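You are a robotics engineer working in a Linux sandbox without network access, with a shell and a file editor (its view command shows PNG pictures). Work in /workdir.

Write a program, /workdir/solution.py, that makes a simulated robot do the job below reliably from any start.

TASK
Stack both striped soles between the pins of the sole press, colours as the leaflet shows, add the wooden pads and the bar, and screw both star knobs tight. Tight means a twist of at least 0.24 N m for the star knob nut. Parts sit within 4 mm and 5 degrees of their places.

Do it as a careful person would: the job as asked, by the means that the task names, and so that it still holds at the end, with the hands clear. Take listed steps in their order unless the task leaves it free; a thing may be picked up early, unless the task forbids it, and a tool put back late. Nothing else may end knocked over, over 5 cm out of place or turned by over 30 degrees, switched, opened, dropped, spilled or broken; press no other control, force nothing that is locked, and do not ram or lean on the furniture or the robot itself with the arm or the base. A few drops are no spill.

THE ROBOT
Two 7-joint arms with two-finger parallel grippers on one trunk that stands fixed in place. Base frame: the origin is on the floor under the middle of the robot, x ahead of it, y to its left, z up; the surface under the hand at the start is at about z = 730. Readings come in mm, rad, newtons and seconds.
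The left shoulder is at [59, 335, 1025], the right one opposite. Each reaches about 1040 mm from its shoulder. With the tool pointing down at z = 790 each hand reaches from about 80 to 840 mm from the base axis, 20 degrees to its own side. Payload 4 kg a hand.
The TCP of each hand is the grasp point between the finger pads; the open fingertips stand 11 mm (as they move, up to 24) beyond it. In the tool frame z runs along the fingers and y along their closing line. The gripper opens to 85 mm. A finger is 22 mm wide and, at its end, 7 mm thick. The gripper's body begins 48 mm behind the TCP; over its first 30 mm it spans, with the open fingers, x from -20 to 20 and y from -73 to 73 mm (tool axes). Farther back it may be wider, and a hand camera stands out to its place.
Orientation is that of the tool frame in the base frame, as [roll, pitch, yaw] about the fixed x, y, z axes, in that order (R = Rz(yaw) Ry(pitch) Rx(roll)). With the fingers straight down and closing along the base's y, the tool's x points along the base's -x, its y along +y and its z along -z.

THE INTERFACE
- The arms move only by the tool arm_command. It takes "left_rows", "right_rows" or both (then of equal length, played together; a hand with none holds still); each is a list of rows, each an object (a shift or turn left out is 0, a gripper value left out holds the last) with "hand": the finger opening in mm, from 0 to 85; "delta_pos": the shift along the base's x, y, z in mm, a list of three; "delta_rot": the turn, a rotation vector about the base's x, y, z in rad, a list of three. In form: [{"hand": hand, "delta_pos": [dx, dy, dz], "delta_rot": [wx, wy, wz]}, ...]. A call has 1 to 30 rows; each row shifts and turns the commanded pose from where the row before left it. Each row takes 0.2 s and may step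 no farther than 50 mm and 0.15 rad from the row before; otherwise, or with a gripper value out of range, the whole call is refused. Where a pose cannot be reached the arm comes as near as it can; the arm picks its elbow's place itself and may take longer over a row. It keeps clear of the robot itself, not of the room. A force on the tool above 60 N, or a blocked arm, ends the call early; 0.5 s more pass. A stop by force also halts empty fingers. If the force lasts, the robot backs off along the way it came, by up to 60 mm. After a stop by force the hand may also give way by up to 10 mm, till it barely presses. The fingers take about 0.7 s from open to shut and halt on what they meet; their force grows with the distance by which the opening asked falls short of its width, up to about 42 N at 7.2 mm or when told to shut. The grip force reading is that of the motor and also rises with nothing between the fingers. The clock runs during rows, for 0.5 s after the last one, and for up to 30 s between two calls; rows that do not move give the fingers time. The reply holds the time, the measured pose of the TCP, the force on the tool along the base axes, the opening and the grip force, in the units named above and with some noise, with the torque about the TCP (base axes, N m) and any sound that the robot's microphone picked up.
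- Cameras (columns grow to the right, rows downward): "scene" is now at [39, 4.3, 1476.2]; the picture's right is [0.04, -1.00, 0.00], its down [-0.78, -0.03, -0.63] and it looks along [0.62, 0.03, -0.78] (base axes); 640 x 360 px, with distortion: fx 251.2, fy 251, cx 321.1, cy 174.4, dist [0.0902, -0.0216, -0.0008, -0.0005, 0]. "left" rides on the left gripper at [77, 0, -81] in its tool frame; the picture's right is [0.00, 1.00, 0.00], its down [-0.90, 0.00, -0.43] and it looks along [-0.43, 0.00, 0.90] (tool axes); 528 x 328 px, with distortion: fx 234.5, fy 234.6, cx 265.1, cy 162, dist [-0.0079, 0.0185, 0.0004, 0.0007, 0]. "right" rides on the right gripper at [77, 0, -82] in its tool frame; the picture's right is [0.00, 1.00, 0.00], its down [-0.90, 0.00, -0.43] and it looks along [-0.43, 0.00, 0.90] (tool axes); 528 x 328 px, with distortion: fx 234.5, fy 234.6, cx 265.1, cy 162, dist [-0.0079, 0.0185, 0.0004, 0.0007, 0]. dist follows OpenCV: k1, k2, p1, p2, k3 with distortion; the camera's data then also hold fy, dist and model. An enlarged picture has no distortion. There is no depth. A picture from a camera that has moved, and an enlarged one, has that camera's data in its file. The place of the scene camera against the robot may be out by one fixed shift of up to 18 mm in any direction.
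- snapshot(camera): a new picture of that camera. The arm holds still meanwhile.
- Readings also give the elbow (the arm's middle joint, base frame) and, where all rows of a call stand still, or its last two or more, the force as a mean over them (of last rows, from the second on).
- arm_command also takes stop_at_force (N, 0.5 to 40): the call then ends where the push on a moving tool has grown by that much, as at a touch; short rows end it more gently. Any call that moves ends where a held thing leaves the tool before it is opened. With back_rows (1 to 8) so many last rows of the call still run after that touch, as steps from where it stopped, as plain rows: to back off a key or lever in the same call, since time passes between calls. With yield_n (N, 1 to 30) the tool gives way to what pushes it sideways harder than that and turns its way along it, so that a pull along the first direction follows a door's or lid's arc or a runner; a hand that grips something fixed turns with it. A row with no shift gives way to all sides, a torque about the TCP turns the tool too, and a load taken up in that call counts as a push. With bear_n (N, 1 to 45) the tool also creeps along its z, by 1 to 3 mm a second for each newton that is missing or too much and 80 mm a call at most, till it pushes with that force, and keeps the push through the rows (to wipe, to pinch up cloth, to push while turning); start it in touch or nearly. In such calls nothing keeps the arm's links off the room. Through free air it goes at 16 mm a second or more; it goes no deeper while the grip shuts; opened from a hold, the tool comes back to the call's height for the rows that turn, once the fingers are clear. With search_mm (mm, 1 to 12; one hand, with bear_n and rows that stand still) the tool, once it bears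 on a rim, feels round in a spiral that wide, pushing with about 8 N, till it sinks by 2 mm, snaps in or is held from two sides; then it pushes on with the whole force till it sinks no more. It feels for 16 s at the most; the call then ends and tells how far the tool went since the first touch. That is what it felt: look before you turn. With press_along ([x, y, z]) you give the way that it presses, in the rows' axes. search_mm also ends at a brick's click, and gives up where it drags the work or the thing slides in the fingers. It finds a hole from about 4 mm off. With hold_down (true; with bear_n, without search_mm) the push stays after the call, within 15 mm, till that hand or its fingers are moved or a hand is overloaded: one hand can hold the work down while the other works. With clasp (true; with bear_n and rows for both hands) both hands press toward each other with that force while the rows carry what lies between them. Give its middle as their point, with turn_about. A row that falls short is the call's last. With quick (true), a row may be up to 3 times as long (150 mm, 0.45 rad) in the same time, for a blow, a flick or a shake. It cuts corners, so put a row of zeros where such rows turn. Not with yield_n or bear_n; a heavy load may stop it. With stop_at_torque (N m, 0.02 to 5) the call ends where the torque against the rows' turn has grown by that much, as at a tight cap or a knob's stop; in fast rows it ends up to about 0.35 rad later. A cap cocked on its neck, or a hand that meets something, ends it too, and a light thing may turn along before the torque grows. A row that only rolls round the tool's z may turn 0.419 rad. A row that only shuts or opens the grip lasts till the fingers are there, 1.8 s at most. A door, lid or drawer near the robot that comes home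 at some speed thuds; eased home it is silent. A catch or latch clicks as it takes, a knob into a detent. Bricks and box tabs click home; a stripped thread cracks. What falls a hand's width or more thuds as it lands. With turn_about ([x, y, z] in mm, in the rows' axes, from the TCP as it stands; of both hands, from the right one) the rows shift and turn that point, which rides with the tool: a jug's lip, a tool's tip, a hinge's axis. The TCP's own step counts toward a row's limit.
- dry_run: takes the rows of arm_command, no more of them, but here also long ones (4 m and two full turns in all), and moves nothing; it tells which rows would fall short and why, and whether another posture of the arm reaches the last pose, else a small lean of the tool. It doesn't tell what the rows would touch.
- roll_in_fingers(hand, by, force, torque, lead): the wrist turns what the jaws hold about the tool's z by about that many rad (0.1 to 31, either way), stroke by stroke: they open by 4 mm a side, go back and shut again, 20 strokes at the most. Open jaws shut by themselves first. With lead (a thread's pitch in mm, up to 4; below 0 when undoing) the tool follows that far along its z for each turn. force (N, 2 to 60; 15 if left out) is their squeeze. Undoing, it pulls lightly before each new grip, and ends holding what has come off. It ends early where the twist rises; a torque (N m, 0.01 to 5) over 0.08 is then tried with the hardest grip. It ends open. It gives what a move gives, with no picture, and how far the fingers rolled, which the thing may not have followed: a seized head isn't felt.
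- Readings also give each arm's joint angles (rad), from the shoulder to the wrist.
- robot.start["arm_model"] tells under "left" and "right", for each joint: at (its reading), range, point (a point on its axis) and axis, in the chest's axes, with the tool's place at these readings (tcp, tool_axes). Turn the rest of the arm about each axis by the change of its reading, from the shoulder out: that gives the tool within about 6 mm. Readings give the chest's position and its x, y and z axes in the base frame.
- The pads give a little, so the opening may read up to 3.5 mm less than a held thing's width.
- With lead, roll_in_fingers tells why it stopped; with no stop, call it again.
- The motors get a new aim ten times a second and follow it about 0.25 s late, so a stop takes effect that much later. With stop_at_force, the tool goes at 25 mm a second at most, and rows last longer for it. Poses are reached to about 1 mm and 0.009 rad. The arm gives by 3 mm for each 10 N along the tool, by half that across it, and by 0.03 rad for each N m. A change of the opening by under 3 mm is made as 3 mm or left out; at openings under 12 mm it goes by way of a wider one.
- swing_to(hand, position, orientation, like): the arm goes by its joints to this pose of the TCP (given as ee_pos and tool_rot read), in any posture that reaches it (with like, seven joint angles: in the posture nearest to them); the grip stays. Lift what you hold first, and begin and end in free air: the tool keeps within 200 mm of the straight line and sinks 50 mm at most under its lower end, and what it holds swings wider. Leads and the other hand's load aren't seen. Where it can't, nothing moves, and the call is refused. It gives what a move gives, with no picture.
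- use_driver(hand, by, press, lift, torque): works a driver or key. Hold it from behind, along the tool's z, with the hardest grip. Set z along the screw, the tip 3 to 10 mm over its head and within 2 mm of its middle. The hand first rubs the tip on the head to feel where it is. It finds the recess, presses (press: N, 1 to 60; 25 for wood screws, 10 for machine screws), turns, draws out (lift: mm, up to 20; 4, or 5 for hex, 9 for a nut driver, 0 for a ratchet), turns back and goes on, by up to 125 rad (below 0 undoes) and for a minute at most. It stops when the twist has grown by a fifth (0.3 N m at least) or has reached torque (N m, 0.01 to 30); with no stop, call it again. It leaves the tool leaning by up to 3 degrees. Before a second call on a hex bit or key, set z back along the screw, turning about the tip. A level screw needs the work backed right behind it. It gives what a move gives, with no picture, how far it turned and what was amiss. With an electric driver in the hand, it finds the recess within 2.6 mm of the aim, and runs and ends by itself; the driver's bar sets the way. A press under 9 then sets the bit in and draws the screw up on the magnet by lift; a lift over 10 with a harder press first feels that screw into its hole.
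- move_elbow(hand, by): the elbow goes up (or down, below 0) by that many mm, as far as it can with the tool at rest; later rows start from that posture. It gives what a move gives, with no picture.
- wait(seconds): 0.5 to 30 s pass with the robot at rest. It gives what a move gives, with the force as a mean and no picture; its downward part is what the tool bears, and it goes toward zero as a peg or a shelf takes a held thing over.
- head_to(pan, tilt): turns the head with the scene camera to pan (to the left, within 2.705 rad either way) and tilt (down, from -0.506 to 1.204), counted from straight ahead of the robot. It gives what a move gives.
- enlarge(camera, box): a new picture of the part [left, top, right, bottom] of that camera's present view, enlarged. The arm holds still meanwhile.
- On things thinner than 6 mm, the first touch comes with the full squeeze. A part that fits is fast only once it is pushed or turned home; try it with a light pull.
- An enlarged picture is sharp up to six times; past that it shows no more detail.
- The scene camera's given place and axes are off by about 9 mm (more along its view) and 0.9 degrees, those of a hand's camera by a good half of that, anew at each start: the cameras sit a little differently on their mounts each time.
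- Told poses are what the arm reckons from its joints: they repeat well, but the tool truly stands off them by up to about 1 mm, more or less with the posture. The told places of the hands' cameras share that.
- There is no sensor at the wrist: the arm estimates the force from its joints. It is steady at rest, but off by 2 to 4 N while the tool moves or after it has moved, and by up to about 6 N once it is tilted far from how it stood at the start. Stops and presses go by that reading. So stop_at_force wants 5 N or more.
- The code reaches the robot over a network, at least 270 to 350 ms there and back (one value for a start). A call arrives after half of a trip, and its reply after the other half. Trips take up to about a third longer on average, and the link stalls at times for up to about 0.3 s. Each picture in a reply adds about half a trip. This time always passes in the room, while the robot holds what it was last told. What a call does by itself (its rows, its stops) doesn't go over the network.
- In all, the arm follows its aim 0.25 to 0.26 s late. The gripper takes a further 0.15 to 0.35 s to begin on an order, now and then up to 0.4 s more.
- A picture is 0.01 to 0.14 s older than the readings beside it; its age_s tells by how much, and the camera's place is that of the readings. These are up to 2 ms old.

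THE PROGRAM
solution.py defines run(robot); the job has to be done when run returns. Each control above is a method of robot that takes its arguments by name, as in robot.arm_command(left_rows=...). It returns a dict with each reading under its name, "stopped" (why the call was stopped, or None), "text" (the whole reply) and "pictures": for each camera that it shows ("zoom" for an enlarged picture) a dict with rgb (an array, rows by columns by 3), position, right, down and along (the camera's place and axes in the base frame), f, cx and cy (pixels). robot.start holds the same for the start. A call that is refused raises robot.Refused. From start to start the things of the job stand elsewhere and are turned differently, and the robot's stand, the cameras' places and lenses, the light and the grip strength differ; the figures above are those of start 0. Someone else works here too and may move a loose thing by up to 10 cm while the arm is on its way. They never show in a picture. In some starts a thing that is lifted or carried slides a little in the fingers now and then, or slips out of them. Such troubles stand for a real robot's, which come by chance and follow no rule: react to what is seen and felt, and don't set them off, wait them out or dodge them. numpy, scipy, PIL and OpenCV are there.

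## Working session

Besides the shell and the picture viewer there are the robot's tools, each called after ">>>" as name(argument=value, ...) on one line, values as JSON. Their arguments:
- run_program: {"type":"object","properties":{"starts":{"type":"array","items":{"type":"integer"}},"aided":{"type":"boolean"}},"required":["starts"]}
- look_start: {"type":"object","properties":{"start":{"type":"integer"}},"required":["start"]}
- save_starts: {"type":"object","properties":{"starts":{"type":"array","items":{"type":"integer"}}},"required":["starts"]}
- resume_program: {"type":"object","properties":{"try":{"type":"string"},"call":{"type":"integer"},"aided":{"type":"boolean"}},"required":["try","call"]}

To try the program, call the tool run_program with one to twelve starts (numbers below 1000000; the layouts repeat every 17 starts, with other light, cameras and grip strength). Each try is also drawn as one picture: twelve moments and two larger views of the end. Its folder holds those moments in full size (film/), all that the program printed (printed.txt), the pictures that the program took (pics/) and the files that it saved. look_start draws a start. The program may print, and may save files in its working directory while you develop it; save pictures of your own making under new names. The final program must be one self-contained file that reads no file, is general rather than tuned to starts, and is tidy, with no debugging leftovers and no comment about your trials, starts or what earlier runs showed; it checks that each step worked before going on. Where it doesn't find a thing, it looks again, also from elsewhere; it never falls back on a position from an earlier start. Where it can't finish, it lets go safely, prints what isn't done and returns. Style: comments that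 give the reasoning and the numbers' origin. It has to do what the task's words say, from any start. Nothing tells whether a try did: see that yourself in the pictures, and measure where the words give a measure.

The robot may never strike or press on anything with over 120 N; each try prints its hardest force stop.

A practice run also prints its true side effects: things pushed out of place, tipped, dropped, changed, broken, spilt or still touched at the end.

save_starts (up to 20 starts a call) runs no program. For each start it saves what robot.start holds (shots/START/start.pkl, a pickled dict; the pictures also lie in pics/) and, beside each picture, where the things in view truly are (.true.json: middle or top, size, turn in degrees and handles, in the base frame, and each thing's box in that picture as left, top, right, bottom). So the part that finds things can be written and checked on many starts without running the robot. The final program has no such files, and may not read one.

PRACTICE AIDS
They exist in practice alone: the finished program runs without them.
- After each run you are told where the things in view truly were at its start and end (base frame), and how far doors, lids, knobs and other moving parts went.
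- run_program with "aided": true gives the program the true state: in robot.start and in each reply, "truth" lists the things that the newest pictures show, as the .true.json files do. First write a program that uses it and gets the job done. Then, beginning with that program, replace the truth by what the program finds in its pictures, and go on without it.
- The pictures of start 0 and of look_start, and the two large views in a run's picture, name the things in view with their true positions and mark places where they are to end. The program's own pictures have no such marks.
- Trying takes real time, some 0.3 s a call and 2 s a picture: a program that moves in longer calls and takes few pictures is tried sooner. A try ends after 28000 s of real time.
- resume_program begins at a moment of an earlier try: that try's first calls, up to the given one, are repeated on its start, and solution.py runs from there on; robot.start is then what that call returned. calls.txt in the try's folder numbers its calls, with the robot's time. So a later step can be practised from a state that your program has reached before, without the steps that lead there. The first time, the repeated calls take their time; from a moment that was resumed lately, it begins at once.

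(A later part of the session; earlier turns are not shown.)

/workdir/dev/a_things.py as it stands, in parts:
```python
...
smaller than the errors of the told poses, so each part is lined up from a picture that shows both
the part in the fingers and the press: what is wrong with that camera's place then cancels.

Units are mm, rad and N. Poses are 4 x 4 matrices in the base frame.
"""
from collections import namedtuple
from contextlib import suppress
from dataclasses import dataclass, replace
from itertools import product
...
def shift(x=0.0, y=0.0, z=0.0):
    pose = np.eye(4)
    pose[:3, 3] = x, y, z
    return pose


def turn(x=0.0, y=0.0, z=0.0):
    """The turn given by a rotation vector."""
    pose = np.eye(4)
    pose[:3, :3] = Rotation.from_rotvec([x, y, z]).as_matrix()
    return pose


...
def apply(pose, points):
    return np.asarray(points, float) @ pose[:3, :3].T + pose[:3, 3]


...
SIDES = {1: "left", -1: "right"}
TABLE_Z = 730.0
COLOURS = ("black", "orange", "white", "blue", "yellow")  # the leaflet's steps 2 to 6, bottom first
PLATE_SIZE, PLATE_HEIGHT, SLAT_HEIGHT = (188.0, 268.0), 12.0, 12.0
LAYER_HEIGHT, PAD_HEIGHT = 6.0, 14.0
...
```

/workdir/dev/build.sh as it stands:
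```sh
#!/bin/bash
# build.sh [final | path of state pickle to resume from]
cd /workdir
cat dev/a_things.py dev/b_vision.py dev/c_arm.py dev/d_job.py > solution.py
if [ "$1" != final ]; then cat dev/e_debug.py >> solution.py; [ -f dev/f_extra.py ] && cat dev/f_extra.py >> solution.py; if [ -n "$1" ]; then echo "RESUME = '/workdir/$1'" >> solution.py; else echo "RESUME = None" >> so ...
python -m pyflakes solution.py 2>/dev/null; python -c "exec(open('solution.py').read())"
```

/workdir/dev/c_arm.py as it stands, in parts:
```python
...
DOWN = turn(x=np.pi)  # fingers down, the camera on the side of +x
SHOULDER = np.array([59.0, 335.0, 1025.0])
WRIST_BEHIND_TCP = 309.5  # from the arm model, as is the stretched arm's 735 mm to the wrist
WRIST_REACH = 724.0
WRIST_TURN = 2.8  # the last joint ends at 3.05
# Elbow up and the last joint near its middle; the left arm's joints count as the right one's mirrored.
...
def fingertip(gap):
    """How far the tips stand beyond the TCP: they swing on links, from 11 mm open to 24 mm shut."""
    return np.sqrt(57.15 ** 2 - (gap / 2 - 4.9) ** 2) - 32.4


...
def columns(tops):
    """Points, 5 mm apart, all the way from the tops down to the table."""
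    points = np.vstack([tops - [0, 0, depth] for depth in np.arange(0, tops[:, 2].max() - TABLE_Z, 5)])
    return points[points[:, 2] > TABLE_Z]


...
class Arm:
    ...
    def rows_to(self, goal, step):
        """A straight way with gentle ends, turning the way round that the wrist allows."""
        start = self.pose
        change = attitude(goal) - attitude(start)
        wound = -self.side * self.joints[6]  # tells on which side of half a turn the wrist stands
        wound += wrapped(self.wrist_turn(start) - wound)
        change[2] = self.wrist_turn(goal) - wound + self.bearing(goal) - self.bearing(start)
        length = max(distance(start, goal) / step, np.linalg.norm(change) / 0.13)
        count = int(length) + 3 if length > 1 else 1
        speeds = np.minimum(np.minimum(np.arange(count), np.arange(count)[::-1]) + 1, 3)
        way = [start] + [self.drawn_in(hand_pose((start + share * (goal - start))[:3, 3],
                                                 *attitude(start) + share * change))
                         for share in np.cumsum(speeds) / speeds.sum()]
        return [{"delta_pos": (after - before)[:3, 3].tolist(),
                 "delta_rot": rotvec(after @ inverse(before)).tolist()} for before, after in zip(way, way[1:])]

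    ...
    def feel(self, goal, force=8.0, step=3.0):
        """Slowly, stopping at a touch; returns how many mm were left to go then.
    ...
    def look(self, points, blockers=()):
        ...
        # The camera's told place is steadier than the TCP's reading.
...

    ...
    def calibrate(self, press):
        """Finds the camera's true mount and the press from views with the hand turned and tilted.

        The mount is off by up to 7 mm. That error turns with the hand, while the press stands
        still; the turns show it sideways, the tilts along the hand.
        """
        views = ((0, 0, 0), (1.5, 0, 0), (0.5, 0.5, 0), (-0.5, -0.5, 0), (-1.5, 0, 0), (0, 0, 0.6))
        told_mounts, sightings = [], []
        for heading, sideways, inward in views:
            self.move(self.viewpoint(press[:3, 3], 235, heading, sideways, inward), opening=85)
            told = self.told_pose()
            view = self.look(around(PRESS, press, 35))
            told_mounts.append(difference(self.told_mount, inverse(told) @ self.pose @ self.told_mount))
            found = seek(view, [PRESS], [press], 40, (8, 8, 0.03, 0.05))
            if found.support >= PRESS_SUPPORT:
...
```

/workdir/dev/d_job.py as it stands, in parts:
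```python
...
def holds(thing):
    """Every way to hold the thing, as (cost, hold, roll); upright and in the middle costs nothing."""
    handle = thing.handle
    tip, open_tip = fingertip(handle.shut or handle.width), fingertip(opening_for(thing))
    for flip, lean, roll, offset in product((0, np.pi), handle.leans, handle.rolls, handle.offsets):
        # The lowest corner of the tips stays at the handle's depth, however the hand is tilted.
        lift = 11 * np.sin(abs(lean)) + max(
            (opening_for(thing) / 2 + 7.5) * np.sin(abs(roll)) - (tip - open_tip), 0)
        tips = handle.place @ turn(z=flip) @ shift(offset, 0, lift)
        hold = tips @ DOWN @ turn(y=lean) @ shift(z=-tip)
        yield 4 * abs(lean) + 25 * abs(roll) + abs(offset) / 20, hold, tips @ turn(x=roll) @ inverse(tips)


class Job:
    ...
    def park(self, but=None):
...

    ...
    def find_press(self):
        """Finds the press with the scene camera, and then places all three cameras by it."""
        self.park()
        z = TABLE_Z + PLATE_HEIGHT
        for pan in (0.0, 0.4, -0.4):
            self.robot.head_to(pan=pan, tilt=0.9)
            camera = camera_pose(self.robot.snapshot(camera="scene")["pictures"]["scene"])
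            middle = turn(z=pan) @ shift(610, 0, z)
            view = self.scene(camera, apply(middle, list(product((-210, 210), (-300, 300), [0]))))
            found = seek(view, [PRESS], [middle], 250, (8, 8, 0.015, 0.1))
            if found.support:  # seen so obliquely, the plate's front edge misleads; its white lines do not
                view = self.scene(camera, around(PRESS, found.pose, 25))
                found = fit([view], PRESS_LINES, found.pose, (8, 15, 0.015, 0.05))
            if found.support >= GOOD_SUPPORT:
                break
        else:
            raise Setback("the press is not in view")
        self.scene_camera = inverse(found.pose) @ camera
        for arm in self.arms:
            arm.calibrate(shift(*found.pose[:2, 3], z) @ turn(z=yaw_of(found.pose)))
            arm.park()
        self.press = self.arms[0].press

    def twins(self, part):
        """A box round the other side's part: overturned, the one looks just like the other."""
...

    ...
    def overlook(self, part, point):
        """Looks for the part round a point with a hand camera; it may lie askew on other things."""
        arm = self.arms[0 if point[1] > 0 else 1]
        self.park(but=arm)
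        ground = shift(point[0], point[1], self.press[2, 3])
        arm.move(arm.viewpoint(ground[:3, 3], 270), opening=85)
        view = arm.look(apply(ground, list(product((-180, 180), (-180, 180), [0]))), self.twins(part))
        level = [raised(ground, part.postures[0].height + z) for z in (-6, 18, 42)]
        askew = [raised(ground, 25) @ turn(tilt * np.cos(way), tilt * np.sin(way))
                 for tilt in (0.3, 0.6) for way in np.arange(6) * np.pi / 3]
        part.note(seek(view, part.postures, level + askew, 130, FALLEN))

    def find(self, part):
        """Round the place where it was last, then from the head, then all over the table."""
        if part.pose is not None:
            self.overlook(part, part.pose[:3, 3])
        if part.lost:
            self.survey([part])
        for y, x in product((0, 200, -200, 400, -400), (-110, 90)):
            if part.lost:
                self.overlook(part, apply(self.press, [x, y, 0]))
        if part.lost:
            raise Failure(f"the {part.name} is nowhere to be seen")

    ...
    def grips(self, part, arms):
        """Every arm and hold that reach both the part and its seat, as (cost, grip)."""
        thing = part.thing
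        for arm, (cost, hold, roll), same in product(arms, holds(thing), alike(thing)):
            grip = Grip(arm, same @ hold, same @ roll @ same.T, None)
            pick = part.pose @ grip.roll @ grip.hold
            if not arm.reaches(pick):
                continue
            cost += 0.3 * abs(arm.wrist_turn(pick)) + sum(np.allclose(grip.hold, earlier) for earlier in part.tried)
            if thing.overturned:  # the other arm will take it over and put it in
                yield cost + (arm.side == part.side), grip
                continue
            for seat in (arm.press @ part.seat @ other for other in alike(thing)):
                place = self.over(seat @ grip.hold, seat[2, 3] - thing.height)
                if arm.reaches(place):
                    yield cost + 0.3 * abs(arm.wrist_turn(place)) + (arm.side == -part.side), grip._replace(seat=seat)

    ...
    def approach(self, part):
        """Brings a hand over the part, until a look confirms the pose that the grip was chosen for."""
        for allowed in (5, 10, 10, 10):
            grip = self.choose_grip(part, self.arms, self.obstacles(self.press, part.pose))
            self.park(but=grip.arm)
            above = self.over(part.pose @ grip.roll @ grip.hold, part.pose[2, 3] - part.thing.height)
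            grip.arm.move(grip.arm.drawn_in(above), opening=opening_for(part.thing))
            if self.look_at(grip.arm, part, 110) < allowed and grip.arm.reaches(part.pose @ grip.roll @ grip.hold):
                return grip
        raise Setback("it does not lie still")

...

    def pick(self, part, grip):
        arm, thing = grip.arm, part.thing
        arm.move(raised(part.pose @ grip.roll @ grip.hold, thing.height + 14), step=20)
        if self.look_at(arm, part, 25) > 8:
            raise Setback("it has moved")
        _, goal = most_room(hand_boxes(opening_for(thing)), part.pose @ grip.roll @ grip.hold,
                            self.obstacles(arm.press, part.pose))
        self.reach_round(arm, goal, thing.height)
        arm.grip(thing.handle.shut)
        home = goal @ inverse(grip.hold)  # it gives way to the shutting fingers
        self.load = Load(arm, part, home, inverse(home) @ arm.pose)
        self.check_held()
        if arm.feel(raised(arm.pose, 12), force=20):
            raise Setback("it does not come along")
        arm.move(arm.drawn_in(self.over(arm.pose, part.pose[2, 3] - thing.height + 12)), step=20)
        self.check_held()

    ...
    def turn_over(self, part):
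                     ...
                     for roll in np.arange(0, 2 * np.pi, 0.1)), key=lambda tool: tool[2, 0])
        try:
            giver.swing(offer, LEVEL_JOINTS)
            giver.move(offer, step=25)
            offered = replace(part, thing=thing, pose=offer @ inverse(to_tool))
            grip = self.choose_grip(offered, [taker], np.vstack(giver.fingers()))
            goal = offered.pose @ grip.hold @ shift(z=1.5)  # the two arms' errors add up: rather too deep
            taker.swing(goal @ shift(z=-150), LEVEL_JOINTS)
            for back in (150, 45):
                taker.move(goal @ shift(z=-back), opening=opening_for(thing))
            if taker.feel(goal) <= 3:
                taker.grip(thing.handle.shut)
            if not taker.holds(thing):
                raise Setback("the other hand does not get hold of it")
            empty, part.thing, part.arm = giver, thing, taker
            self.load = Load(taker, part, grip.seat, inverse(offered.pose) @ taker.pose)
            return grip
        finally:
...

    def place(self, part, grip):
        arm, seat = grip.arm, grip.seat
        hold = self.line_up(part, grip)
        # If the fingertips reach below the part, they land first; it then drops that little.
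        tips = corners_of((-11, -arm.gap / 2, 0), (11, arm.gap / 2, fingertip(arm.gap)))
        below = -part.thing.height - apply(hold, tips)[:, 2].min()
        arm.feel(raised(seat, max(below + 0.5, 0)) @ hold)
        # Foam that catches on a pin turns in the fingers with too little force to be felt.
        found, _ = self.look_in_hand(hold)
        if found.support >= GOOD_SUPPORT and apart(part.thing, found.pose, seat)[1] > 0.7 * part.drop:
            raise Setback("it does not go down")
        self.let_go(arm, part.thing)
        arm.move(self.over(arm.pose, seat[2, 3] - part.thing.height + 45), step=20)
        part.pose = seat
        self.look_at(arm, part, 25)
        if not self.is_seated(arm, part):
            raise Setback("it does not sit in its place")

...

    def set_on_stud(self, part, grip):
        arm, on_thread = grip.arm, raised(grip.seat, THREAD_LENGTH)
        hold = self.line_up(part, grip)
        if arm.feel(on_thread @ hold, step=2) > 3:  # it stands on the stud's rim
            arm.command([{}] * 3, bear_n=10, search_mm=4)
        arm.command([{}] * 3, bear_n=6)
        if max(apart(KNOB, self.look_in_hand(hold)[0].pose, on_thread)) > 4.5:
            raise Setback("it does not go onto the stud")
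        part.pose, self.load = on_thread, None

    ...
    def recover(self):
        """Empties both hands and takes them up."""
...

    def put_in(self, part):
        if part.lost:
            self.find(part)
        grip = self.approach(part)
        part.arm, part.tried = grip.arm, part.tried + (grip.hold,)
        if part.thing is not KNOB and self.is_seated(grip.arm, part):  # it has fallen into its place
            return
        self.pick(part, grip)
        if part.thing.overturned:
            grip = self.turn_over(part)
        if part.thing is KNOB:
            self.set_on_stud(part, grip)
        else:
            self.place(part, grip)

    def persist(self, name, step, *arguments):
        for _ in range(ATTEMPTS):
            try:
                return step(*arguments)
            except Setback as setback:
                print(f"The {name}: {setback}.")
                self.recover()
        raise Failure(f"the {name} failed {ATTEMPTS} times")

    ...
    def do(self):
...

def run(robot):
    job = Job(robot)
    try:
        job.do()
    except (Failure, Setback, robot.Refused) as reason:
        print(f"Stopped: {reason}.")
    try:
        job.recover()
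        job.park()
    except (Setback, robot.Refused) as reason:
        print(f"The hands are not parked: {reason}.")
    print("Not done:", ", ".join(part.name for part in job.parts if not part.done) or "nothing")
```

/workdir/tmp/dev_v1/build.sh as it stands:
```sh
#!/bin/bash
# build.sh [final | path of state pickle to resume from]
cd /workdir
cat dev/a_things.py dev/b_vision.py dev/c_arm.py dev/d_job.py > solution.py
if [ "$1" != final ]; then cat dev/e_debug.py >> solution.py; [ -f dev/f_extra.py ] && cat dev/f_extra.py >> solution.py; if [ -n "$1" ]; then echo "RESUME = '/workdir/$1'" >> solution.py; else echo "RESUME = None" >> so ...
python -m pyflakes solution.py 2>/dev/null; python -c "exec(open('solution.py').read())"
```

View /workdir/runs/040_start113/film.png

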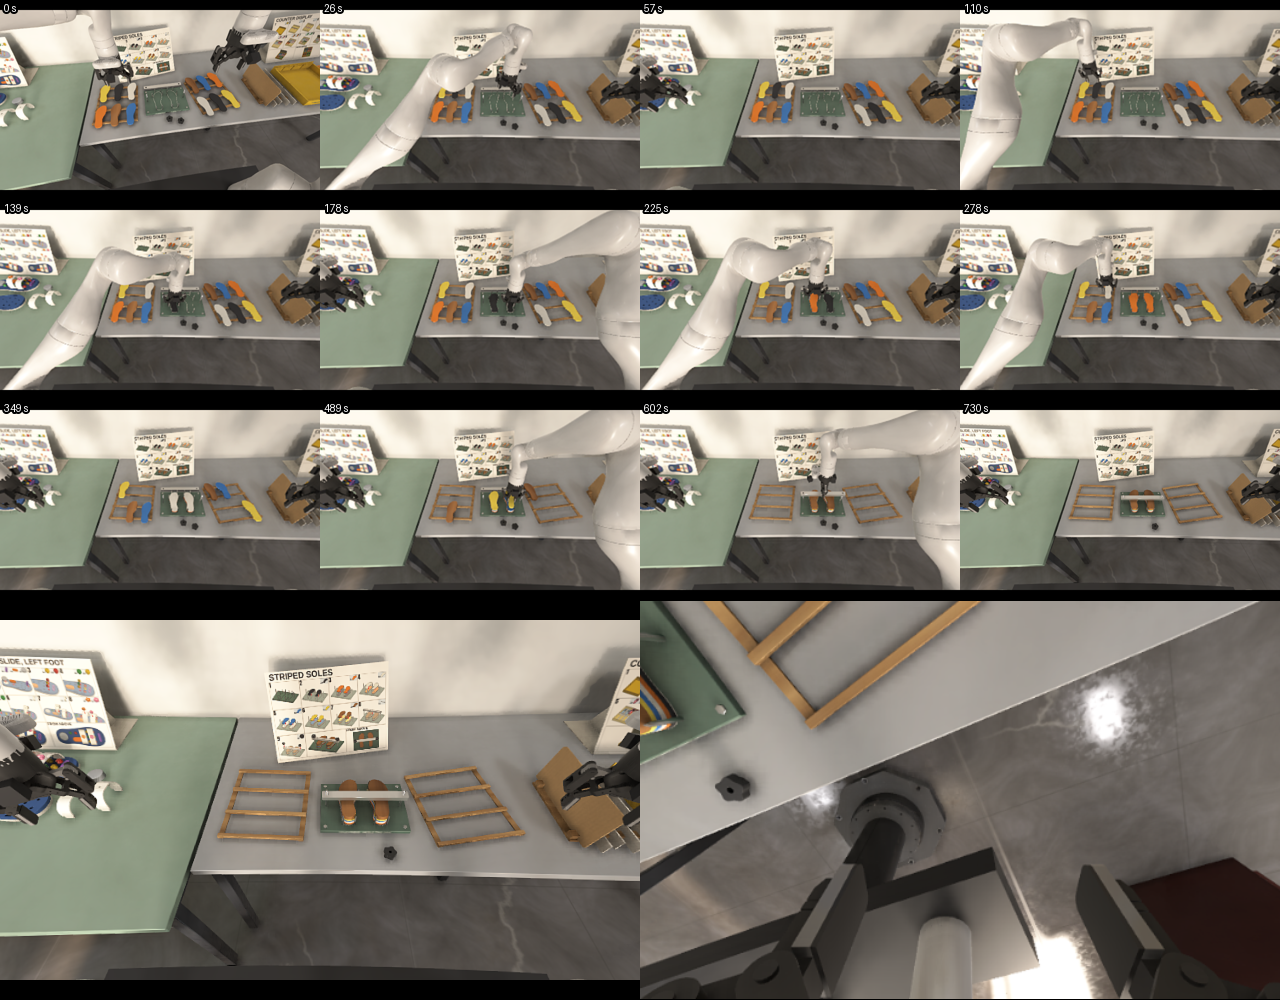

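```bash
cd /workdir && for k in 113 116 118 30; do echo "=== $k"; awk '/^== bar/{f=1} /^== left knob/{f=0} f' runs/040_start$k/printed.txt | cut -c1-210; done
```

```text
=== 113
== bar at call 295 t 577
GRIP bar right hold [-0.   0.  11.7] [-0.0, -0.0, 90.0] roll [-0. -0.  0.] cpu 0.7 [0.311, 0.742, 0.024, 1.471, -0.023, 0.92, -0.342]
      free [ 723.2 -122.8  745.2] [1.62, -1.81, 0.21] 1.00
  [297 t582] look bar sup 1.00 n3 [ 723.3 -119.3  744.9] [0.0, -0.0, 0.23]   | seat [122.4  -0.1 -56.2]
GRIP bar right hold [-0.   0.  11.7] [-0.0, -0.0, 90.0] roll [-0. -0.  0.] cpu 0.7 [0.237, 1.121, -0.305, 0.606, 0.304, 1.408, 1.131]
      free [ 723.6 -120.4  747.3] [1.38, 1.5, 0.35] 0.97
  [299 t585] look bar sup 1.00 n3 [ 723.6 -119.4  744.9] [0.0, -0.0, 0.27]   | seat [122.7  -0.2 -56.2]
      free [ 723.6 -118.9  746.6] [0.47, 0.55, 0.3] 0.99
  [301 t587] look bar sup 1.00 n3 [ 723.7 -119.7  744.9] [0.0, -0.0, 0.26]   | seat [122.8  -0.5 -56.2]
      reach [ 725.7 -119.7  756.6] [0.0, -0.0, 90.26] aside 2.0 room 4.0
  [308 t599] hand bar sup 0.90 n2 [ 600.2 -120.   850.3] [0.11, -1.25, 0.6]  | hold [ 1.  -0.2 12.4] [1.12, 0.83, 89.73] gap 25.9 f 32.8 | seat [-0.6 -0.4 49.3]
  [311 t602] hand bar sup 0.92 n2 [ 601.  -119.   838.7] [0.09, -0.53, 0.1]  | hold [ 1.1 -0.2 12.1] [1.23, 0.93, 89.76] gap 25.9 f 32.5 | seat [ 0.3  0.7 37.8]
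  [314 t604] hand bar sup 0.92 n2 [ 600.6 -120.2  836.9] [0.13, -0.01, 0.09]  | hold [ 1.1 -0.  12.3] [1.2, 0.92, 89.76] gap 25.9 f 32.9 | seat [-0.2 -0.6 36. ]
  [317 t609] hand bar sup 0.87 n2 [ 600.9 -120.1  801.8] [-0.14, -1.34, 0.25]  | hold [ 1.4 -0.2 12.3] [2.12, 2.0, 89.66] gap 25.9 f 32.5 | seat [ 0.1 -0.4  0.8]
      free [ 600.7 -113.8  804.2] [-0.12, -0.4, 0.07] 0.94
  [321 t615] look bar sup 0.85 n3 [ 600.8 -114.3  800.9] [0.0, -0.0, 0.07]   | seat [0.  5.4 0. ]
The bar: it does not sit in its place.
GRIP bar left hold [ 0.  -0.  11.7] [-0.0, 0.0, -90.0] roll [0. 0. 0.] cpu 1.3 [-0.045, 0.162, 0.524, 1.784, -0.084, 1.213, 0.19]
      free [ 600.6 -117.3  802.9] [-0.5, 3.95, -0.43] 0.86
  [325 t627] look bar sup 0.96 n3 [ 600.4 -121.6  800.3] [-0.0, 0.0, -0.44]   | seat [-0.2 -1.   0. ]
GRIP bar left hold [ 0.  -0.  11.7] [-0.0, 0.0, -90.0] roll [0. 0. 0.] cpu 1.2 [0.665, 1.162, -0.096, 0.478, 0.084, 1.501, 0.857]
      free [ 600.5 -121.6  801.4] [-0.6, 1.21, -0.43] 0.94
  [327 t630] look bar sup 0.95 n3 [ 600.5 -121.9  800.3] [-0.0, 0.0, -0.43]   | seat [-0.1 -1.3  0. ]
=== 116
== bar at call 280 t 578
GRIP bar left hold [ 0.   7.6 13.9] [-14.39, -14.39, -89.16] roll [0. 0. 0.] cpu 0.6 [-0.202, 0.155, 0.337, 1.787, -0.052, 1.201, 0.152]
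      free [724.8 -11.9 744.2] [0.58, 0.03, 5.5] 0.99
  [284 t592] look bar sup 1.00 n3 [724.7 -11.2 744.7] [-0.0, -0.0, 5.49]   | seat [175.2  10.6 -56.2]
      free [720.7 -11.6 745.8] [-0.13, 0.08, 5.59] 0.89
  [286 t595] look bar sup 0.90 n3 [720.7 -11.6 744.7] [-0.0, -0.0, 5.6]   | seat [171.1  10.2 -56.2]
      reach [720.   -4.  758.6] [-13.49, -14.88, -83.62] aside 0.0 room 6.0
  [293 t607] hand bar sup 0.65 n32 [548.6 -24.1 850.8] [-0.22, -0.45, 0.24]  | hold [ 0.6  9.8 14.1] [-14.58, -14.05, -89.17] gap 25.9 f 38.0 | seat [-0.8 -2.4 50.1]
The bar: it cannot be made out in the fingers.
GRIP bar left hold [ 0.   3.9 13.1] [-7.2, -7.2, -89.79] roll [0. 0. 0.] cpu 0.7 [0.286, 1.147, -0.251, 0.588, -0.056, 1.269, 1.115]
      free [726.6 -82.3 744.1] [-1.6, -0.22, 5.62] 1.00
  [301 t629] look bar sup 0.99 n7 [726.8 -84.7 744.7] [-0.0, -0.0, 5.67]   | seat [177.1 -63.  -56.4]
GRIP bar right hold [-0.   0.  11.7] [-0.0, -0.0, 90.0] roll [-0. -0.  0.] cpu 0.7 [-1.049, 0.218, -0.665, 1.752, 0.138, 1.22, -0.052]
      free [728.2 -84.5 743.2] [0.09, 0.62, 5.99] 1.00
  [304 t640] look bar sup 1.00 n3 [728.  -82.6 745.1] [0.0, 0.0, 5.98]   | seat [176.4 -63.8 -56.2]
      free [728.5 -82.5 746.7] [-0.08, -0.01, 6.01] 1.00
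  [306 t643] look bar sup 1.00 n3 [728.5 -82.5 745.2] [0.0, 0.0, 6.01]   | seat [176.9 -63.8 -56.2]
      reach [728.5 -82.5 756.8] [0.0, -0.0, 96.01] aside -0.0 room 6.0
  [313 t656] hand bar sup 0.96 n2 [551.7 -19.5 849.8] [-0.22, -0.45, 0.98]  | hold [-0.5 -0.8 12.4] [0.53, 0.48, 89.82] gap 25.9 f 37.6 | seat [ 0.7  0.6 48.7]
  [316 t659] hand bar sup 0.96 n2 [551.1 -19.8 838.2] [-0.22, -0.56, 0.49]  | hold [-0.5 -0.9 12.2] [0.61, 0.58, 89.8] gap 25.9 f 37.7 | seat [ 0.1  0.3 37.1]
  [319 t664] hand bar sup 0.92 n2 [551.  -19.8 800.7] [0.26, -0.08, 0.5]  | hold [-0.4 -1.1 12. ] [0.62, 0.6, 89.8] gap 25.9 f 37.6 | seat [-0.   0.2 -0.4]
      free [551.2 -20.  801.9] [0.14, -0.04, 0.61] 1.00
  [323 t670] look bar sup 1.00 n3 [551.2 -20.  801.1] [0.0, 0.0, 0.61]   | seat [0.1 0.  0. ]
=== 118
== bar at call 285 t 563
GRIP bar right hold [ -0.  -14.4  16. ] [28.71, -28.71, 86.64] roll [-0. -8.  0.] cpu 0.2 [0.258, 0.962, -0.396, 1.07, 0.351, 1.173, -0.703]
      free [825.6 -27.3 742.2] [-1.21, 0.09, -6.38] 1.00
  [287 t568] look bar sup 0.97 n3 [825.2 -30.3 745.1] [-0.0, 0.0, -6.33]   | seat [175.9  -9.1 -56. ]
      free [825.5 -27.6 744.1] [-0.86, -0.06, -6.37] 1.00
  [289 t570] look bar sup 0.97 n3 [825.1 -30.  745.1] [-0.0, 0.0, -6.3]   | seat [175.8  -8.8 -56. ]
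      reach [820.8 -44.1 760.9] [20.48, -35.61, 83.03] aside -0.0 room 5.2
   STOP call 292 arm_command stopped in row 7 (right hand): the held thing left the tool; the commanded pose is now the measured one
The bar: it does not come along.
GRIP bar right hold [ -0.  -11.2  14. ] [21.56, -21.56, 88.11] roll [-0. -0.  0.] cpu 0.3 [0.003, 1.367, -0.958, 0.424, 0.368, 1.157, 1.299]
      free [829.7 -30.1 745.4] [-1.23, 2.85, -6.52] 1.00
  [297 t586] look bar sup 0.95 n3 [829.7 -31.8 745.1] [0.0, 0.0, -6.26]   | seat [180.4 -10.6 -56. ]
GRIP bar right hold [ -0.  -11.2  17.4] [21.56, -21.56, 88.11] roll [ -0. -10.   0.] cpu 0.2 [0.115, 1.346, -0.855, 0.309, 0.442, 1.262, 1.21]
      free [830.  -29.1 745.6] [-2.06, 3.31, -6.81] 0.97
  [299 t588] look bar sup 0.96 n3 [829.6 -31.7 745.1] [0.0, 0.0, -6.4]   | seat [180.3 -10.4 -56. ]
      free [830.1 -30.5 745.2] [-0.62, -1.36, -6.39] 1.00
  [301 t590] look bar sup 1.00 n3 [830.2 -30.9 745.1] [-0.0, 0.0, -6.3]   | seat [180.9  -9.7 -56. ]
      reach [825.3 -41.6 762.2] [12.06, -29.66, 84.14] aside 0.0 room 5.2
   STOP call 305 arm_command stopped in row 6 (right hand): the held thing left the tool; the commanded pose is now the measured one
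The bar: the right arm did not arrive (stopped in row 6 (right hand): the held thing left the tool; the commanded pose is now the measured one).
OVERLOOK [309] bar [0.91] [829.9 -31.7 836.5] sup 0.91 n4 [834.1 -30.3 744.4] [-2.89, -3.88, -5.75]  cpu 0.7
GRIP bar right hold [ -0.  -14.4  15. ] [28.71, -28.71, 86.64] roll [-0. -6.  0.] cpu 0.2 [0.291, 1.141, -0.466, 0.449, 0.459, 1.295, -0.122]
      free [834.6 -31.  742.4] [-1.28, -1.93, -5.98] 1.00
  [311 t611] look bar sup 0.95 n3 [834.2 -33.8 745.1] [-0.0, 0.0, -5.91]   | seat [184.9 -12.6 -56. ]
GRIP bar right hold [ -0.  -26.4  16. ] [28.71, -28.71, 86.64] roll [-0. -8.  0.] cpu 0.2 [0.075, 1.372, -0.848, 0.293, 0.311, 1.227, 1.33]
      free [835.  -29.4 739.3] [-0.51, 1.79, -5.93] 0.98
  [313 t613] look bar sup 0.96 n3 [834.  -33.7 745.1] [-0.0, 0.0, -5.89]   | seat [184.7 -12.5 -56. ]
      free [834.5 -31.9 744.7] [-0.74, -0.58, -5.93] 0.99
  [315 t616] look bar sup 0.98 n3 [834.3 -33.8 745.1] [-0.0, 0.0, -5.87]   | seat [185.  -12.5 -56. ]
      reach [828.9 -59.8 760.9] [20.64, -35.57, 83.44] aside 0.0 room 5.2
  [322 t629] hand bar sup 0.89 n2 [650.2 -19.  846.1] [-5.05, 1.69, -0.52]  | hold [ -0.6 -28.6  17.8] [31.77, -33.6, 86.17] gap 25.9 f 21.1 | seat [ 0.8  1.3 45. ]
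  [326 t633] hand bar sup 0.85 n2 [649.4 -20.4 838.7] [-0.24, 0.15, -0.4]  | hold [ -0.7 -28.7  17.1] [31.88, -34.07, 86.23] gap 25.9 f 20.5 | seat [ 0.1 -0.1 37.6]
  [329 t638] hand bar sup 0.81 n2 [649.7 -20.6 800.5] [-0.12, -1.1, -0.48]  | hold [ -0.1 -28.8  17.8] [32.82, -33.13, 85.85] gap 25.9 f 20.8 | seat [ 0.3 -0.3 -0.6]
      free [649.4 -22.8 803.6] [-0.22, 1.23, -0.06] 0.90
  [333 t643] look bar sup 0.90 n3 [649.4 -21.1 801.1] [0.0, 0.0, -0.06]   | seat [ 0.  -0.8  0. ]
=== 30
== bar at call 287 t 570
GRIP bar right hold [-0.   0.  11.7] [-0.0, -0.0, 90.0] roll [-0. -0.  0.] cpu 0.6 [0.218, 0.668, -0.166, 1.637, 0.131, 0.846, -0.504]
      free [722.5 -98.6 746.1] [-1.12, 1.72, -5.16] 0.93
  [289 t575] look bar sup 0.97 n3 [ 722.1 -102.7  744.9] [-0.0, 0.0, -5.18]   | seat [171.7  19.  -56. ]
      free [ 722.  -105.5  743.9] [0.35, 0.36, -5.19] 0.99
  [291 t578] look bar sup 0.96 n3 [ 722.2 -103.3  744.9] [0.0, -0.0, -5.18]   | seat [171.8  18.4 -56. ]
      reach [ 722.2 -103.3  756.6] [0.0, -0.0, 84.82] aside -0.0 room 6.0
   STOP call 295 arm_command stopped in row 7 (right hand): the held thing left the tool; the commanded pose is now the measured one
The bar: the right arm did not arrive (stopped in row 7 (right hand): the held thing left the tool; the commanded pose is now the measured one).
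OVERLOOK [299] bar [0.98] [ 722.4 -103.1  850. ] sup 0.98 n4 [ 726.9 -101.3  743.9] [-1.05, -2.01, -3.65]  cpu 0.6
GRIP bar right hold [ 0.  -0.  11.7] [-0.0, 0.0, -90.0] roll [0. 0. 0.] cpu 0.8 [0.267, 1.089, -0.323, 0.48, 0.291, 1.546, -0.079]
      free [727.  -97.9 742.7] [-0.83, -0.52, -3.95] 0.95
  [301 t600] look bar sup 0.98 n3 [ 726.7 -101.8  744.9] [-0.0, -0.0, -3.93]   | seat [176.2  19.9 -56. ]
      free [ 726.7 -100.5  744.2] [-0.06, -0.19, -3.99] 0.99
  [303 t603] look bar sup 0.99 n3 [ 726.6 -101.6  744.9] [0.0, 0.0, -3.98]   | seat [176.2  20.1 -56. ]
      reach [ 726.6 -101.6  756.6] [0.0, 0.0, -93.98] aside 0.0 room 6.0
  [310 t619] hand bar sup 0.93 n2 [ 551.  -122.5  850.4] [0.46, -0.8, 179.56]  | hold [ 0.7 -0.3 11.1] [0.23, 0.44, -89.86] gap 26.1 f 26.9 | seat [ 0.6 -1.3 49.5]
  [313 t622] hand bar sup 0.94 n2 [ 550.6 -121.8  838.1] [0.12, 0.02, -179.95]  | hold [ 0.7 -0.  10.7] [0.48, 0.16, -89.86] gap 26.1 f 26.5 | seat [ 0.2 -0.5 37.2]
  [316 t624] hand bar sup 0.94 n2 [ 550.8 -121.   837.3] [0.25, 0.01, -179.96]  | hold [ 0.6  0.  11.2] [0.57, 0.09, -89.84] gap 26.1 f 26.6 | seat [ 0.4  0.3 36.4]
  [319 t629] hand bar sup 0.90 n2 [ 550.2 -120.7  801.3] [-0.7, 0.73, 179.53]  | hold [ 0.5  0.1 10.9] [0.8, -0.11, -89.81] gap 26.1 f 26.9 | seat [-0.1  0.5  0.4]
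      free [ 550.3 -119.6  801.4] [0.28, -0.0, 179.6] 0.98
  [323 t634] look bar sup 0.98 n3 [ 550.3 -120.3  800.9] [0.0, 0.0, 179.61]   | seat [-0.1  1.   0. ]
```

```bash
cd /workdir && grep -E "^The .*(left the tool|do not hold|come along)" runs/0{1,2}*/printed.txt runs/03[0-3]*/printed.txt runs/040*/printed.txt | sed -E 's/\(stopped in row ([0-9]+).*/row \1/' | cut -c1-140; echo; for d in runs/0{1,2}* runs/03[0-3]* runs/040*; do grep -l -E "holds a twist|== left knob" $d/printed.txt; done 2>/dev/null | wc -l
```

```text
runs/015_start12/printed.txt:The right black layer: it does not come along.
runs/015_start12/printed.txt:The right black layer: the fingers do not hold it.
runs/015_start12/printed.txt:The right black layer: it does not come along.
runs/015_start12/printed.txt:The right black layer: the fingers do not hold it.
runs/015_start12/printed.txt:The right black layer: it does not come along.
runs/015_start14/printed.txt:The right black layer: the fingers do not hold it.
runs/015_start14/printed.txt:The right black layer: the fingers do not hold it.
runs/015_start14/printed.txt:The right black layer: the fingers do not hold it.
runs/015_start14/printed.txt:The right black layer: the fingers do not hold it.
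runs/015_start14/printed.txt:The right black layer: the fingers do not hold it.
runs/015_start14/printed.txt:The right black layer: the fingers do not hold it.
runs/015_start14/printed.txt:The right black layer: the fingers do not hold it.
runs/015_start5/printed.txt:The right orange layer: the fingers do not hold it.
runs/015_start5/printed.txt:The right white layer: the fingers do not hold it.
runs/015_start5/printed.txt:The right white layer: the fingers do not hold it.
runs/015_start5/printed.txt:The right white layer: the fingers do not hold it.
runs/015_start5/printed.txt:The right white layer: the fingers do not hold it.
runs/015_start5/printed.txt:The right white layer: the fingers do not hold it.
runs/015_start5/printed.txt:The right white layer: the fingers do not hold it.
runs/015_start5/printed.txt:The right white layer: the fingers do not hold it.
runs/015_start5/printed.txt:The right white layer: the fingers do not hold it.
runs/018_start12/printed.txt:The left black layer: the left arm did not arrive row 1
runs/018_start12/printed.txt:The left black layer: it does not come along.
runs/018_start12/printed.txt:The left black layer: it does not come along.
runs/018_start12/printed.txt:The left black layer: the fingers do not hold it.
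runs/018_start12/printed.txt:The left orange layer: the left arm did not arrive row 1
runs/018_start12/printed.txt:The left orange layer: it does not come along.
runs/018_start12/printed.txt:The left orange layer: it does not come along.
runs/018_start12/printed.txt:The left orange layer: it does not come along.
runs/018_start12/printed.txt:The left orange layer: it does not come along.
runs/018_start12/printed.txt:The left white layer: the fingers do not hold it.
runs/018_start12/printed.txt:The left white layer: it does not come along.
runs/018_start12/printed.txt:The left white layer: it does not come along.
runs/018_start12/printed.txt:The right white layer: it does not come along.
runs/018_start12/printed.txt:The right blue layer: it does not come along.
runs/018_start12/printed.txt:The right yellow layer: it does not come along.
runs/018_start14/printed.txt:The right yellow layer: the right arm did not arrive row 12
runs/022_start16/printed.txt:The bar: the right arm did not arrive row 5
runs/022_start4/printed.txt:The left black layer: the fingers do not hold it.
runs/022_start4/printed.txt:The left black layer: the fingers do not hold it.
runs/022_start4/printed.txt:The left black layer: the fingers do not hold it.
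runs/022_start4/printed.txt:The left black layer: the fingers do not hold it.
runs/022_start4/printed.txt:The left black layer: the fingers do not hold it.
runs/022_start4/printed.txt:The left black layer: the fingers do not hold it.
runs/022_start4/printed.txt:The left black layer: the fingers do not hold it.
runs/022_start4/printed.txt:The left black layer: the fingers do not hold it.
runs/022_start9/printed.txt:The left black layer: the fingers do not hold it.
runs/022_start9/printed.txt:The left black layer: the fingers do not hold it.
runs/022_start9/printed.txt:The left black layer: the fingers do not hold it.
runs/022_start9/printed.txt:The left black layer: the fingers do not hold it.
runs/022_start9/printed.txt:The left black layer: the fingers do not hold it.
runs/022_start9/printed.txt:The left black layer: the fingers do not hold it.
runs/022_start9/printed.txt:The left black layer: the fingers do not hold it.
runs/022_start9/printed.txt:The left black layer: the fingers do not hold it.
runs/024_start16/printed.txt:The bar: the right arm did not arrive row 6
runs/024_start4/printed.txt:The left yellow layer: the left arm did not arrive row 6
runs/024_start4/printed.txt:The right pad: the right arm did not arrive row 5
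runs/031_start4/printed.txt:The bar: the left arm did not arrive row 6
runs/032_start24/printed.txt:The right pad: the right arm did not arrive row 7
runs/032_start25/printed.txt:The left black layer: the left arm did not arrive row 16
runs/032_start25/printed.txt:The left blue layer: the left arm did not arrive row 6
runs/032_start30/printed.txt:The right yellow layer: the right arm did not arrive row 17
runs/033_start105/printed.txt:The left pad: the left arm did not arrive row 8
runs/033_start106/printed.txt:The left yellow layer: the left arm did not arrive row 6
runs/040_start113/printed.txt:The left knob: the left arm did not arrive row 5
runs/040_start118/printed.txt:The bar: it does not come along.
runs/040_start118/printed.txt:The bar: the right arm did not arrive row 6
runs/040_start30/printed.txt:The bar: the right arm did not arrive row 7

43
```

```bash
cd /workdir
python - <<'EOF'
def sub(path, old, new):
    s = open(path).read(); assert s.count(old) == 1, (path, old, s.count(old)); open(path, 'w').write(s.replace(old, new))
a, b, c, d = 'dev/a_things.py', 'dev/b_vision.py', 'dev/c_arm.py', 'dev/d_job.py'
sub(a, '''the part in the fingers and the press: what is wrong with that camera's place then cancels.

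''', '''the part in the fingers and the press: what is wrong with that camera's place then cancels.

Each step is checked by a look or by feel. After a setback the hand lays down what it holds, the
part is sought again and the step begins anew; a part that has fallen upside down is turned over by
passing it from hand to hand.

''')
sub(a, "TABLE_Z = 730.0\n", "TABLE_Z = 730.0  # from the task\n")
# arms
sub(c, "SHOULDER = np.array([59.0, 335.0, 1025.0])\n", "SHOULDER = np.array([59.0, 335.0, 1025.0])  # the left one, from the task\n")
sub(c, "WRIST_REACH = 724.0\n", "WRIST_REACH = 724.0  # leaves the elbow a little bent\n")
sub(c, '''    """How far the tips stand beyond the TCP: they swing on links, from 11 mm open to 24 mm shut."""''',
       '''    """How far the tips stand beyond the TCP: they swing on 57 mm links, from 11 mm open to 24 mm shut."""''')
sub(c, "np.arange(0, tops[:, 2].max() - TABLE_Z, 5)]", "np.arange(0, (tops[:, 2] - TABLE_Z).max(initial=1), 5)]")
sub(c, '''        """A straight way with gentle ends, turning the way round that the wrist allows."""''',
       '''        """A straight way with gentle ends, turning the way round that the wrist allows.

        A row may take 50 mm and 0.15 rad; the steps here leave a margin for drawing the way in.
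        """''')
sub(c, '''        The mount is off by up to 7 mm. That error turns with the hand, while the press stands
        still; the turns show it sideways, the tilts along the hand.
''', '''        The mount is off by up to 7 mm. That error turns with the hand, while the press stands
        still; the turns show it sideways, the tilts along the hand. From 235 mm, the whole plate
        is in view at every turn.
''')
# job
sub(d, '''    """Every way to hold the thing, as (cost, hold, roll); upright and in the middle costs nothing."""''',
       '''    """Every way to hold the thing, as (cost, hold, roll); upright and in the middle costs nothing.

    A roll costs most, since the pads then meet only the thing's edges.
    """''')
sub(d, "            middle = turn(z=pan) @ shift(610, 0, z)\n",
       "            middle = turn(z=pan) @ shift(610, 0, z)  # of the part of the table that the hands reach\n")
sub(d, '''        view = arm.look(apply(ground, list(product((-180, 180), (-180, 180), [0]))), self.twins(part))
        level =''', '''        view = arm.look(apply(ground, list(product((-180, 180), (-180, 180), [0]))), self.twins(part))
        # Level, it lies about as high as the plate, half a stack or the pins; askew, it leans on these.
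        level =''')
sub(d, "        for y, x in product((0, 200, -200, 400, -400), (-110, 90)):\n",
       "        for y, x in product((0, 200, -200, 400, -400), (-110, 90)):  # each look covers 260 mm\n")
sub(d, '''        """Every arm and hold that reach both the part and its seat, as (cost, grip)."""''',
       '''        """Every arm and hold that reach both the part and its seat, as (cost, grip).

        A wound-up wrist, a reach across to the other side and a hold that has failed all cost more.
        """''')
sub(d, '''        """Brings a hand over the part, until a look confirms the pose that the grip was chosen for."""''',
       '''        """Brings a hand over the part, until a look confirms the pose that the grip was chosen for.

        Someone may have moved the part by 100 mm meanwhile, so each look goes that far.
        """''')
sub(d, '''    def pick(self, part, grip):
''', '''    def pick(self, part, grip):
        """Takes the part after a last look from close by, and lifts it over the studs."""
''')
sub(d, '''    def place(self, part, grip):
''', '''    def place(self, part, grip):
        """Lowers a layer, a pad or the bar into its seat, lets go, and looks whether it lies there."""
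''')
sub(d, '''    def set_on_stud(self, part, grip):
''', '''    def set_on_stud(self, part, grip):
        """Slides the knob down to where the thread takes it; the fingers stay on it."""
''')
sub(d, "            for back in (150, 45):\n", "            for back in (150, 45):  # a hand's length off, then just short of the part\n")
sub(d, '''    def put_in(self, part):
''', '''    def put_in(self, part):
        """One attempt to bring a part from wherever it lies to its place."""
''')
sub(d, '''    def persist(self, name, step, *arguments):
''', '''    def persist(self, name, step, *arguments):
        """Repeats a step, from empty hands, till it works."""
''')
sub(d, '''            except Setback as setback:
                print(f"The {name}: {setback}.")''', '''            except (Setback, self.robot.Refused) as setback:
                print(f"The {name}: {setback}.")''')
s = open(d).read()
i = s.index('def run(robot):')
s = s[:i].rstrip('\n') + '''

    def finish(self):
        """Takes the hands clear, however far the job has got, and says what is left of it."""
        try:
            self.recover()
            self.park()
        except (Setback, self.robot.Refused) as reason:
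            print(f"The hands are not parked: {reason}.")
        left_over = [part.name for part in self.parts if not part.done]
        print(f"Not done: {', '.join(left_over)}." if left_over else "The job is done.")


def run(robot):
    job = Job(robot)
    try:
        job.do()
    except (Failure, robot.Refused) as reason:
        print(f"Stopped: {reason}.")
    finally:
        job.finish()
'''
open(d, 'w').write(s)
EOF
dev/build.sh final; wc -l solution.py; awk 'length>120{print FILENAME": "FNR": "length}' solution.py
python - <<'EOF'
import ast, re, collections
src = open('/workdir/solution.py').read(); tree = ast.parse(src)
names = collections.Counter(re.findall(r'[A-Za-z_]\w*', re.sub(r'#.*', '', src)))
defs = [n.name for n in ast.walk(tree) if isinstance(n, (ast.FunctionDef, ast.ClassDef))]
defs += [t.id for n in tree.body if isinstance(n, ast.Assign) for x in n.targets for t in ast.walk(x) if isinstance(t, ast.Name)]
defs += [a.asname or a.name for n in tree.body if isinstance(n, (ast.Import, ast.ImportFrom)) for a in n.names]
print('unused', [d for d in defs if names[d] < 2])
for f in ast.walk(tree):
    if isinstance(f, ast.FunctionDef):
        st = {n.id for n in ast.walk(f) if isinstance(n, ast.Name) and isinstance(n.ctx, ast.Store)} | {a.arg for a in f.args.args}
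        ld = {n.id for n in ast.walk(f) if isinstance(n, ast.Name) and isinstance(n.ctx, ast.Load)}
        if st - ld - {'_', 'self'}: print(f.name, st - ld)
EOF
grep -n -i -E "trial|start [0-9]|run [0-9]|earlier|debug|open\(|pickle|truth" solution.py; tail -32 solution.py
```

```text
1434 solution.py
unused ['run', 'SLAT_HEIGHT']
1033:            cost += 0.3 * abs(arm.wrist_turn(pick)) + sum(np.allclose(grip.hold, earlier) for earlier in part.tried)
        # The first knob to touch lifts the bar's far end up to the other one. Eased by a quarter
        # turn, it lets that end down on its pad again, and the bar is clamped level.
        left, right = self.parts[-2:]
        self.persist(left.name, self.snug, left, np.pi / 2)
        self.persist(right.name, self.snug, right, 0.0)
        # Each knob changes the load on the other one: take turns till one is found tight as it is.
        for knob, other in ((left, right), (right, left)) * 3:
            knob.done = False
            moved = self.persist(knob.name, self.tighten, knob)
            knob.done = True
            if other.done and not moved:
                break

    def finish(self):
        """Takes the hands clear, however far the job has got, and says what is left of it."""
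        try:
            self.recover()
            self.park()
        except (Setback, self.robot.Refused) as reason:
            print(f"The hands are not parked: {reason}.")
        left_over = [part.name for part in self.parts if not part.done]
        print(f"Not done: {', '.join(left_over)}." if left_over else "The job is done.")


def run(robot):
    job = Job(robot)
    try:
        job.do()
    except (Failure, robot.Refused) as reason:
        print(f"Stopped: {reason}.")
    finally:
        job.finish()
```

```bash
cd /workdir && sed -i 's/^PLATE_SIZE, PLATE_HEIGHT, SLAT_HEIGHT = (188.0, 268.0), 12.0, 12.0/PLATE_SIZE, PLATE_HEIGHT = (188.0, 268.0), 12.0/' dev/a_things.py && dev/build.sh final && grep -n "PLATE_SIZE, " solution.py && cp solution.py keep/final_041.py
```

```text
99:PLATE_SIZE, PLATE_HEIGHT = (188.0, 268.0), 12.0
211:PLATE_EDGES = box_outline(PLATE_SIZE, PLATE_HEIGHT, 5.0)
```

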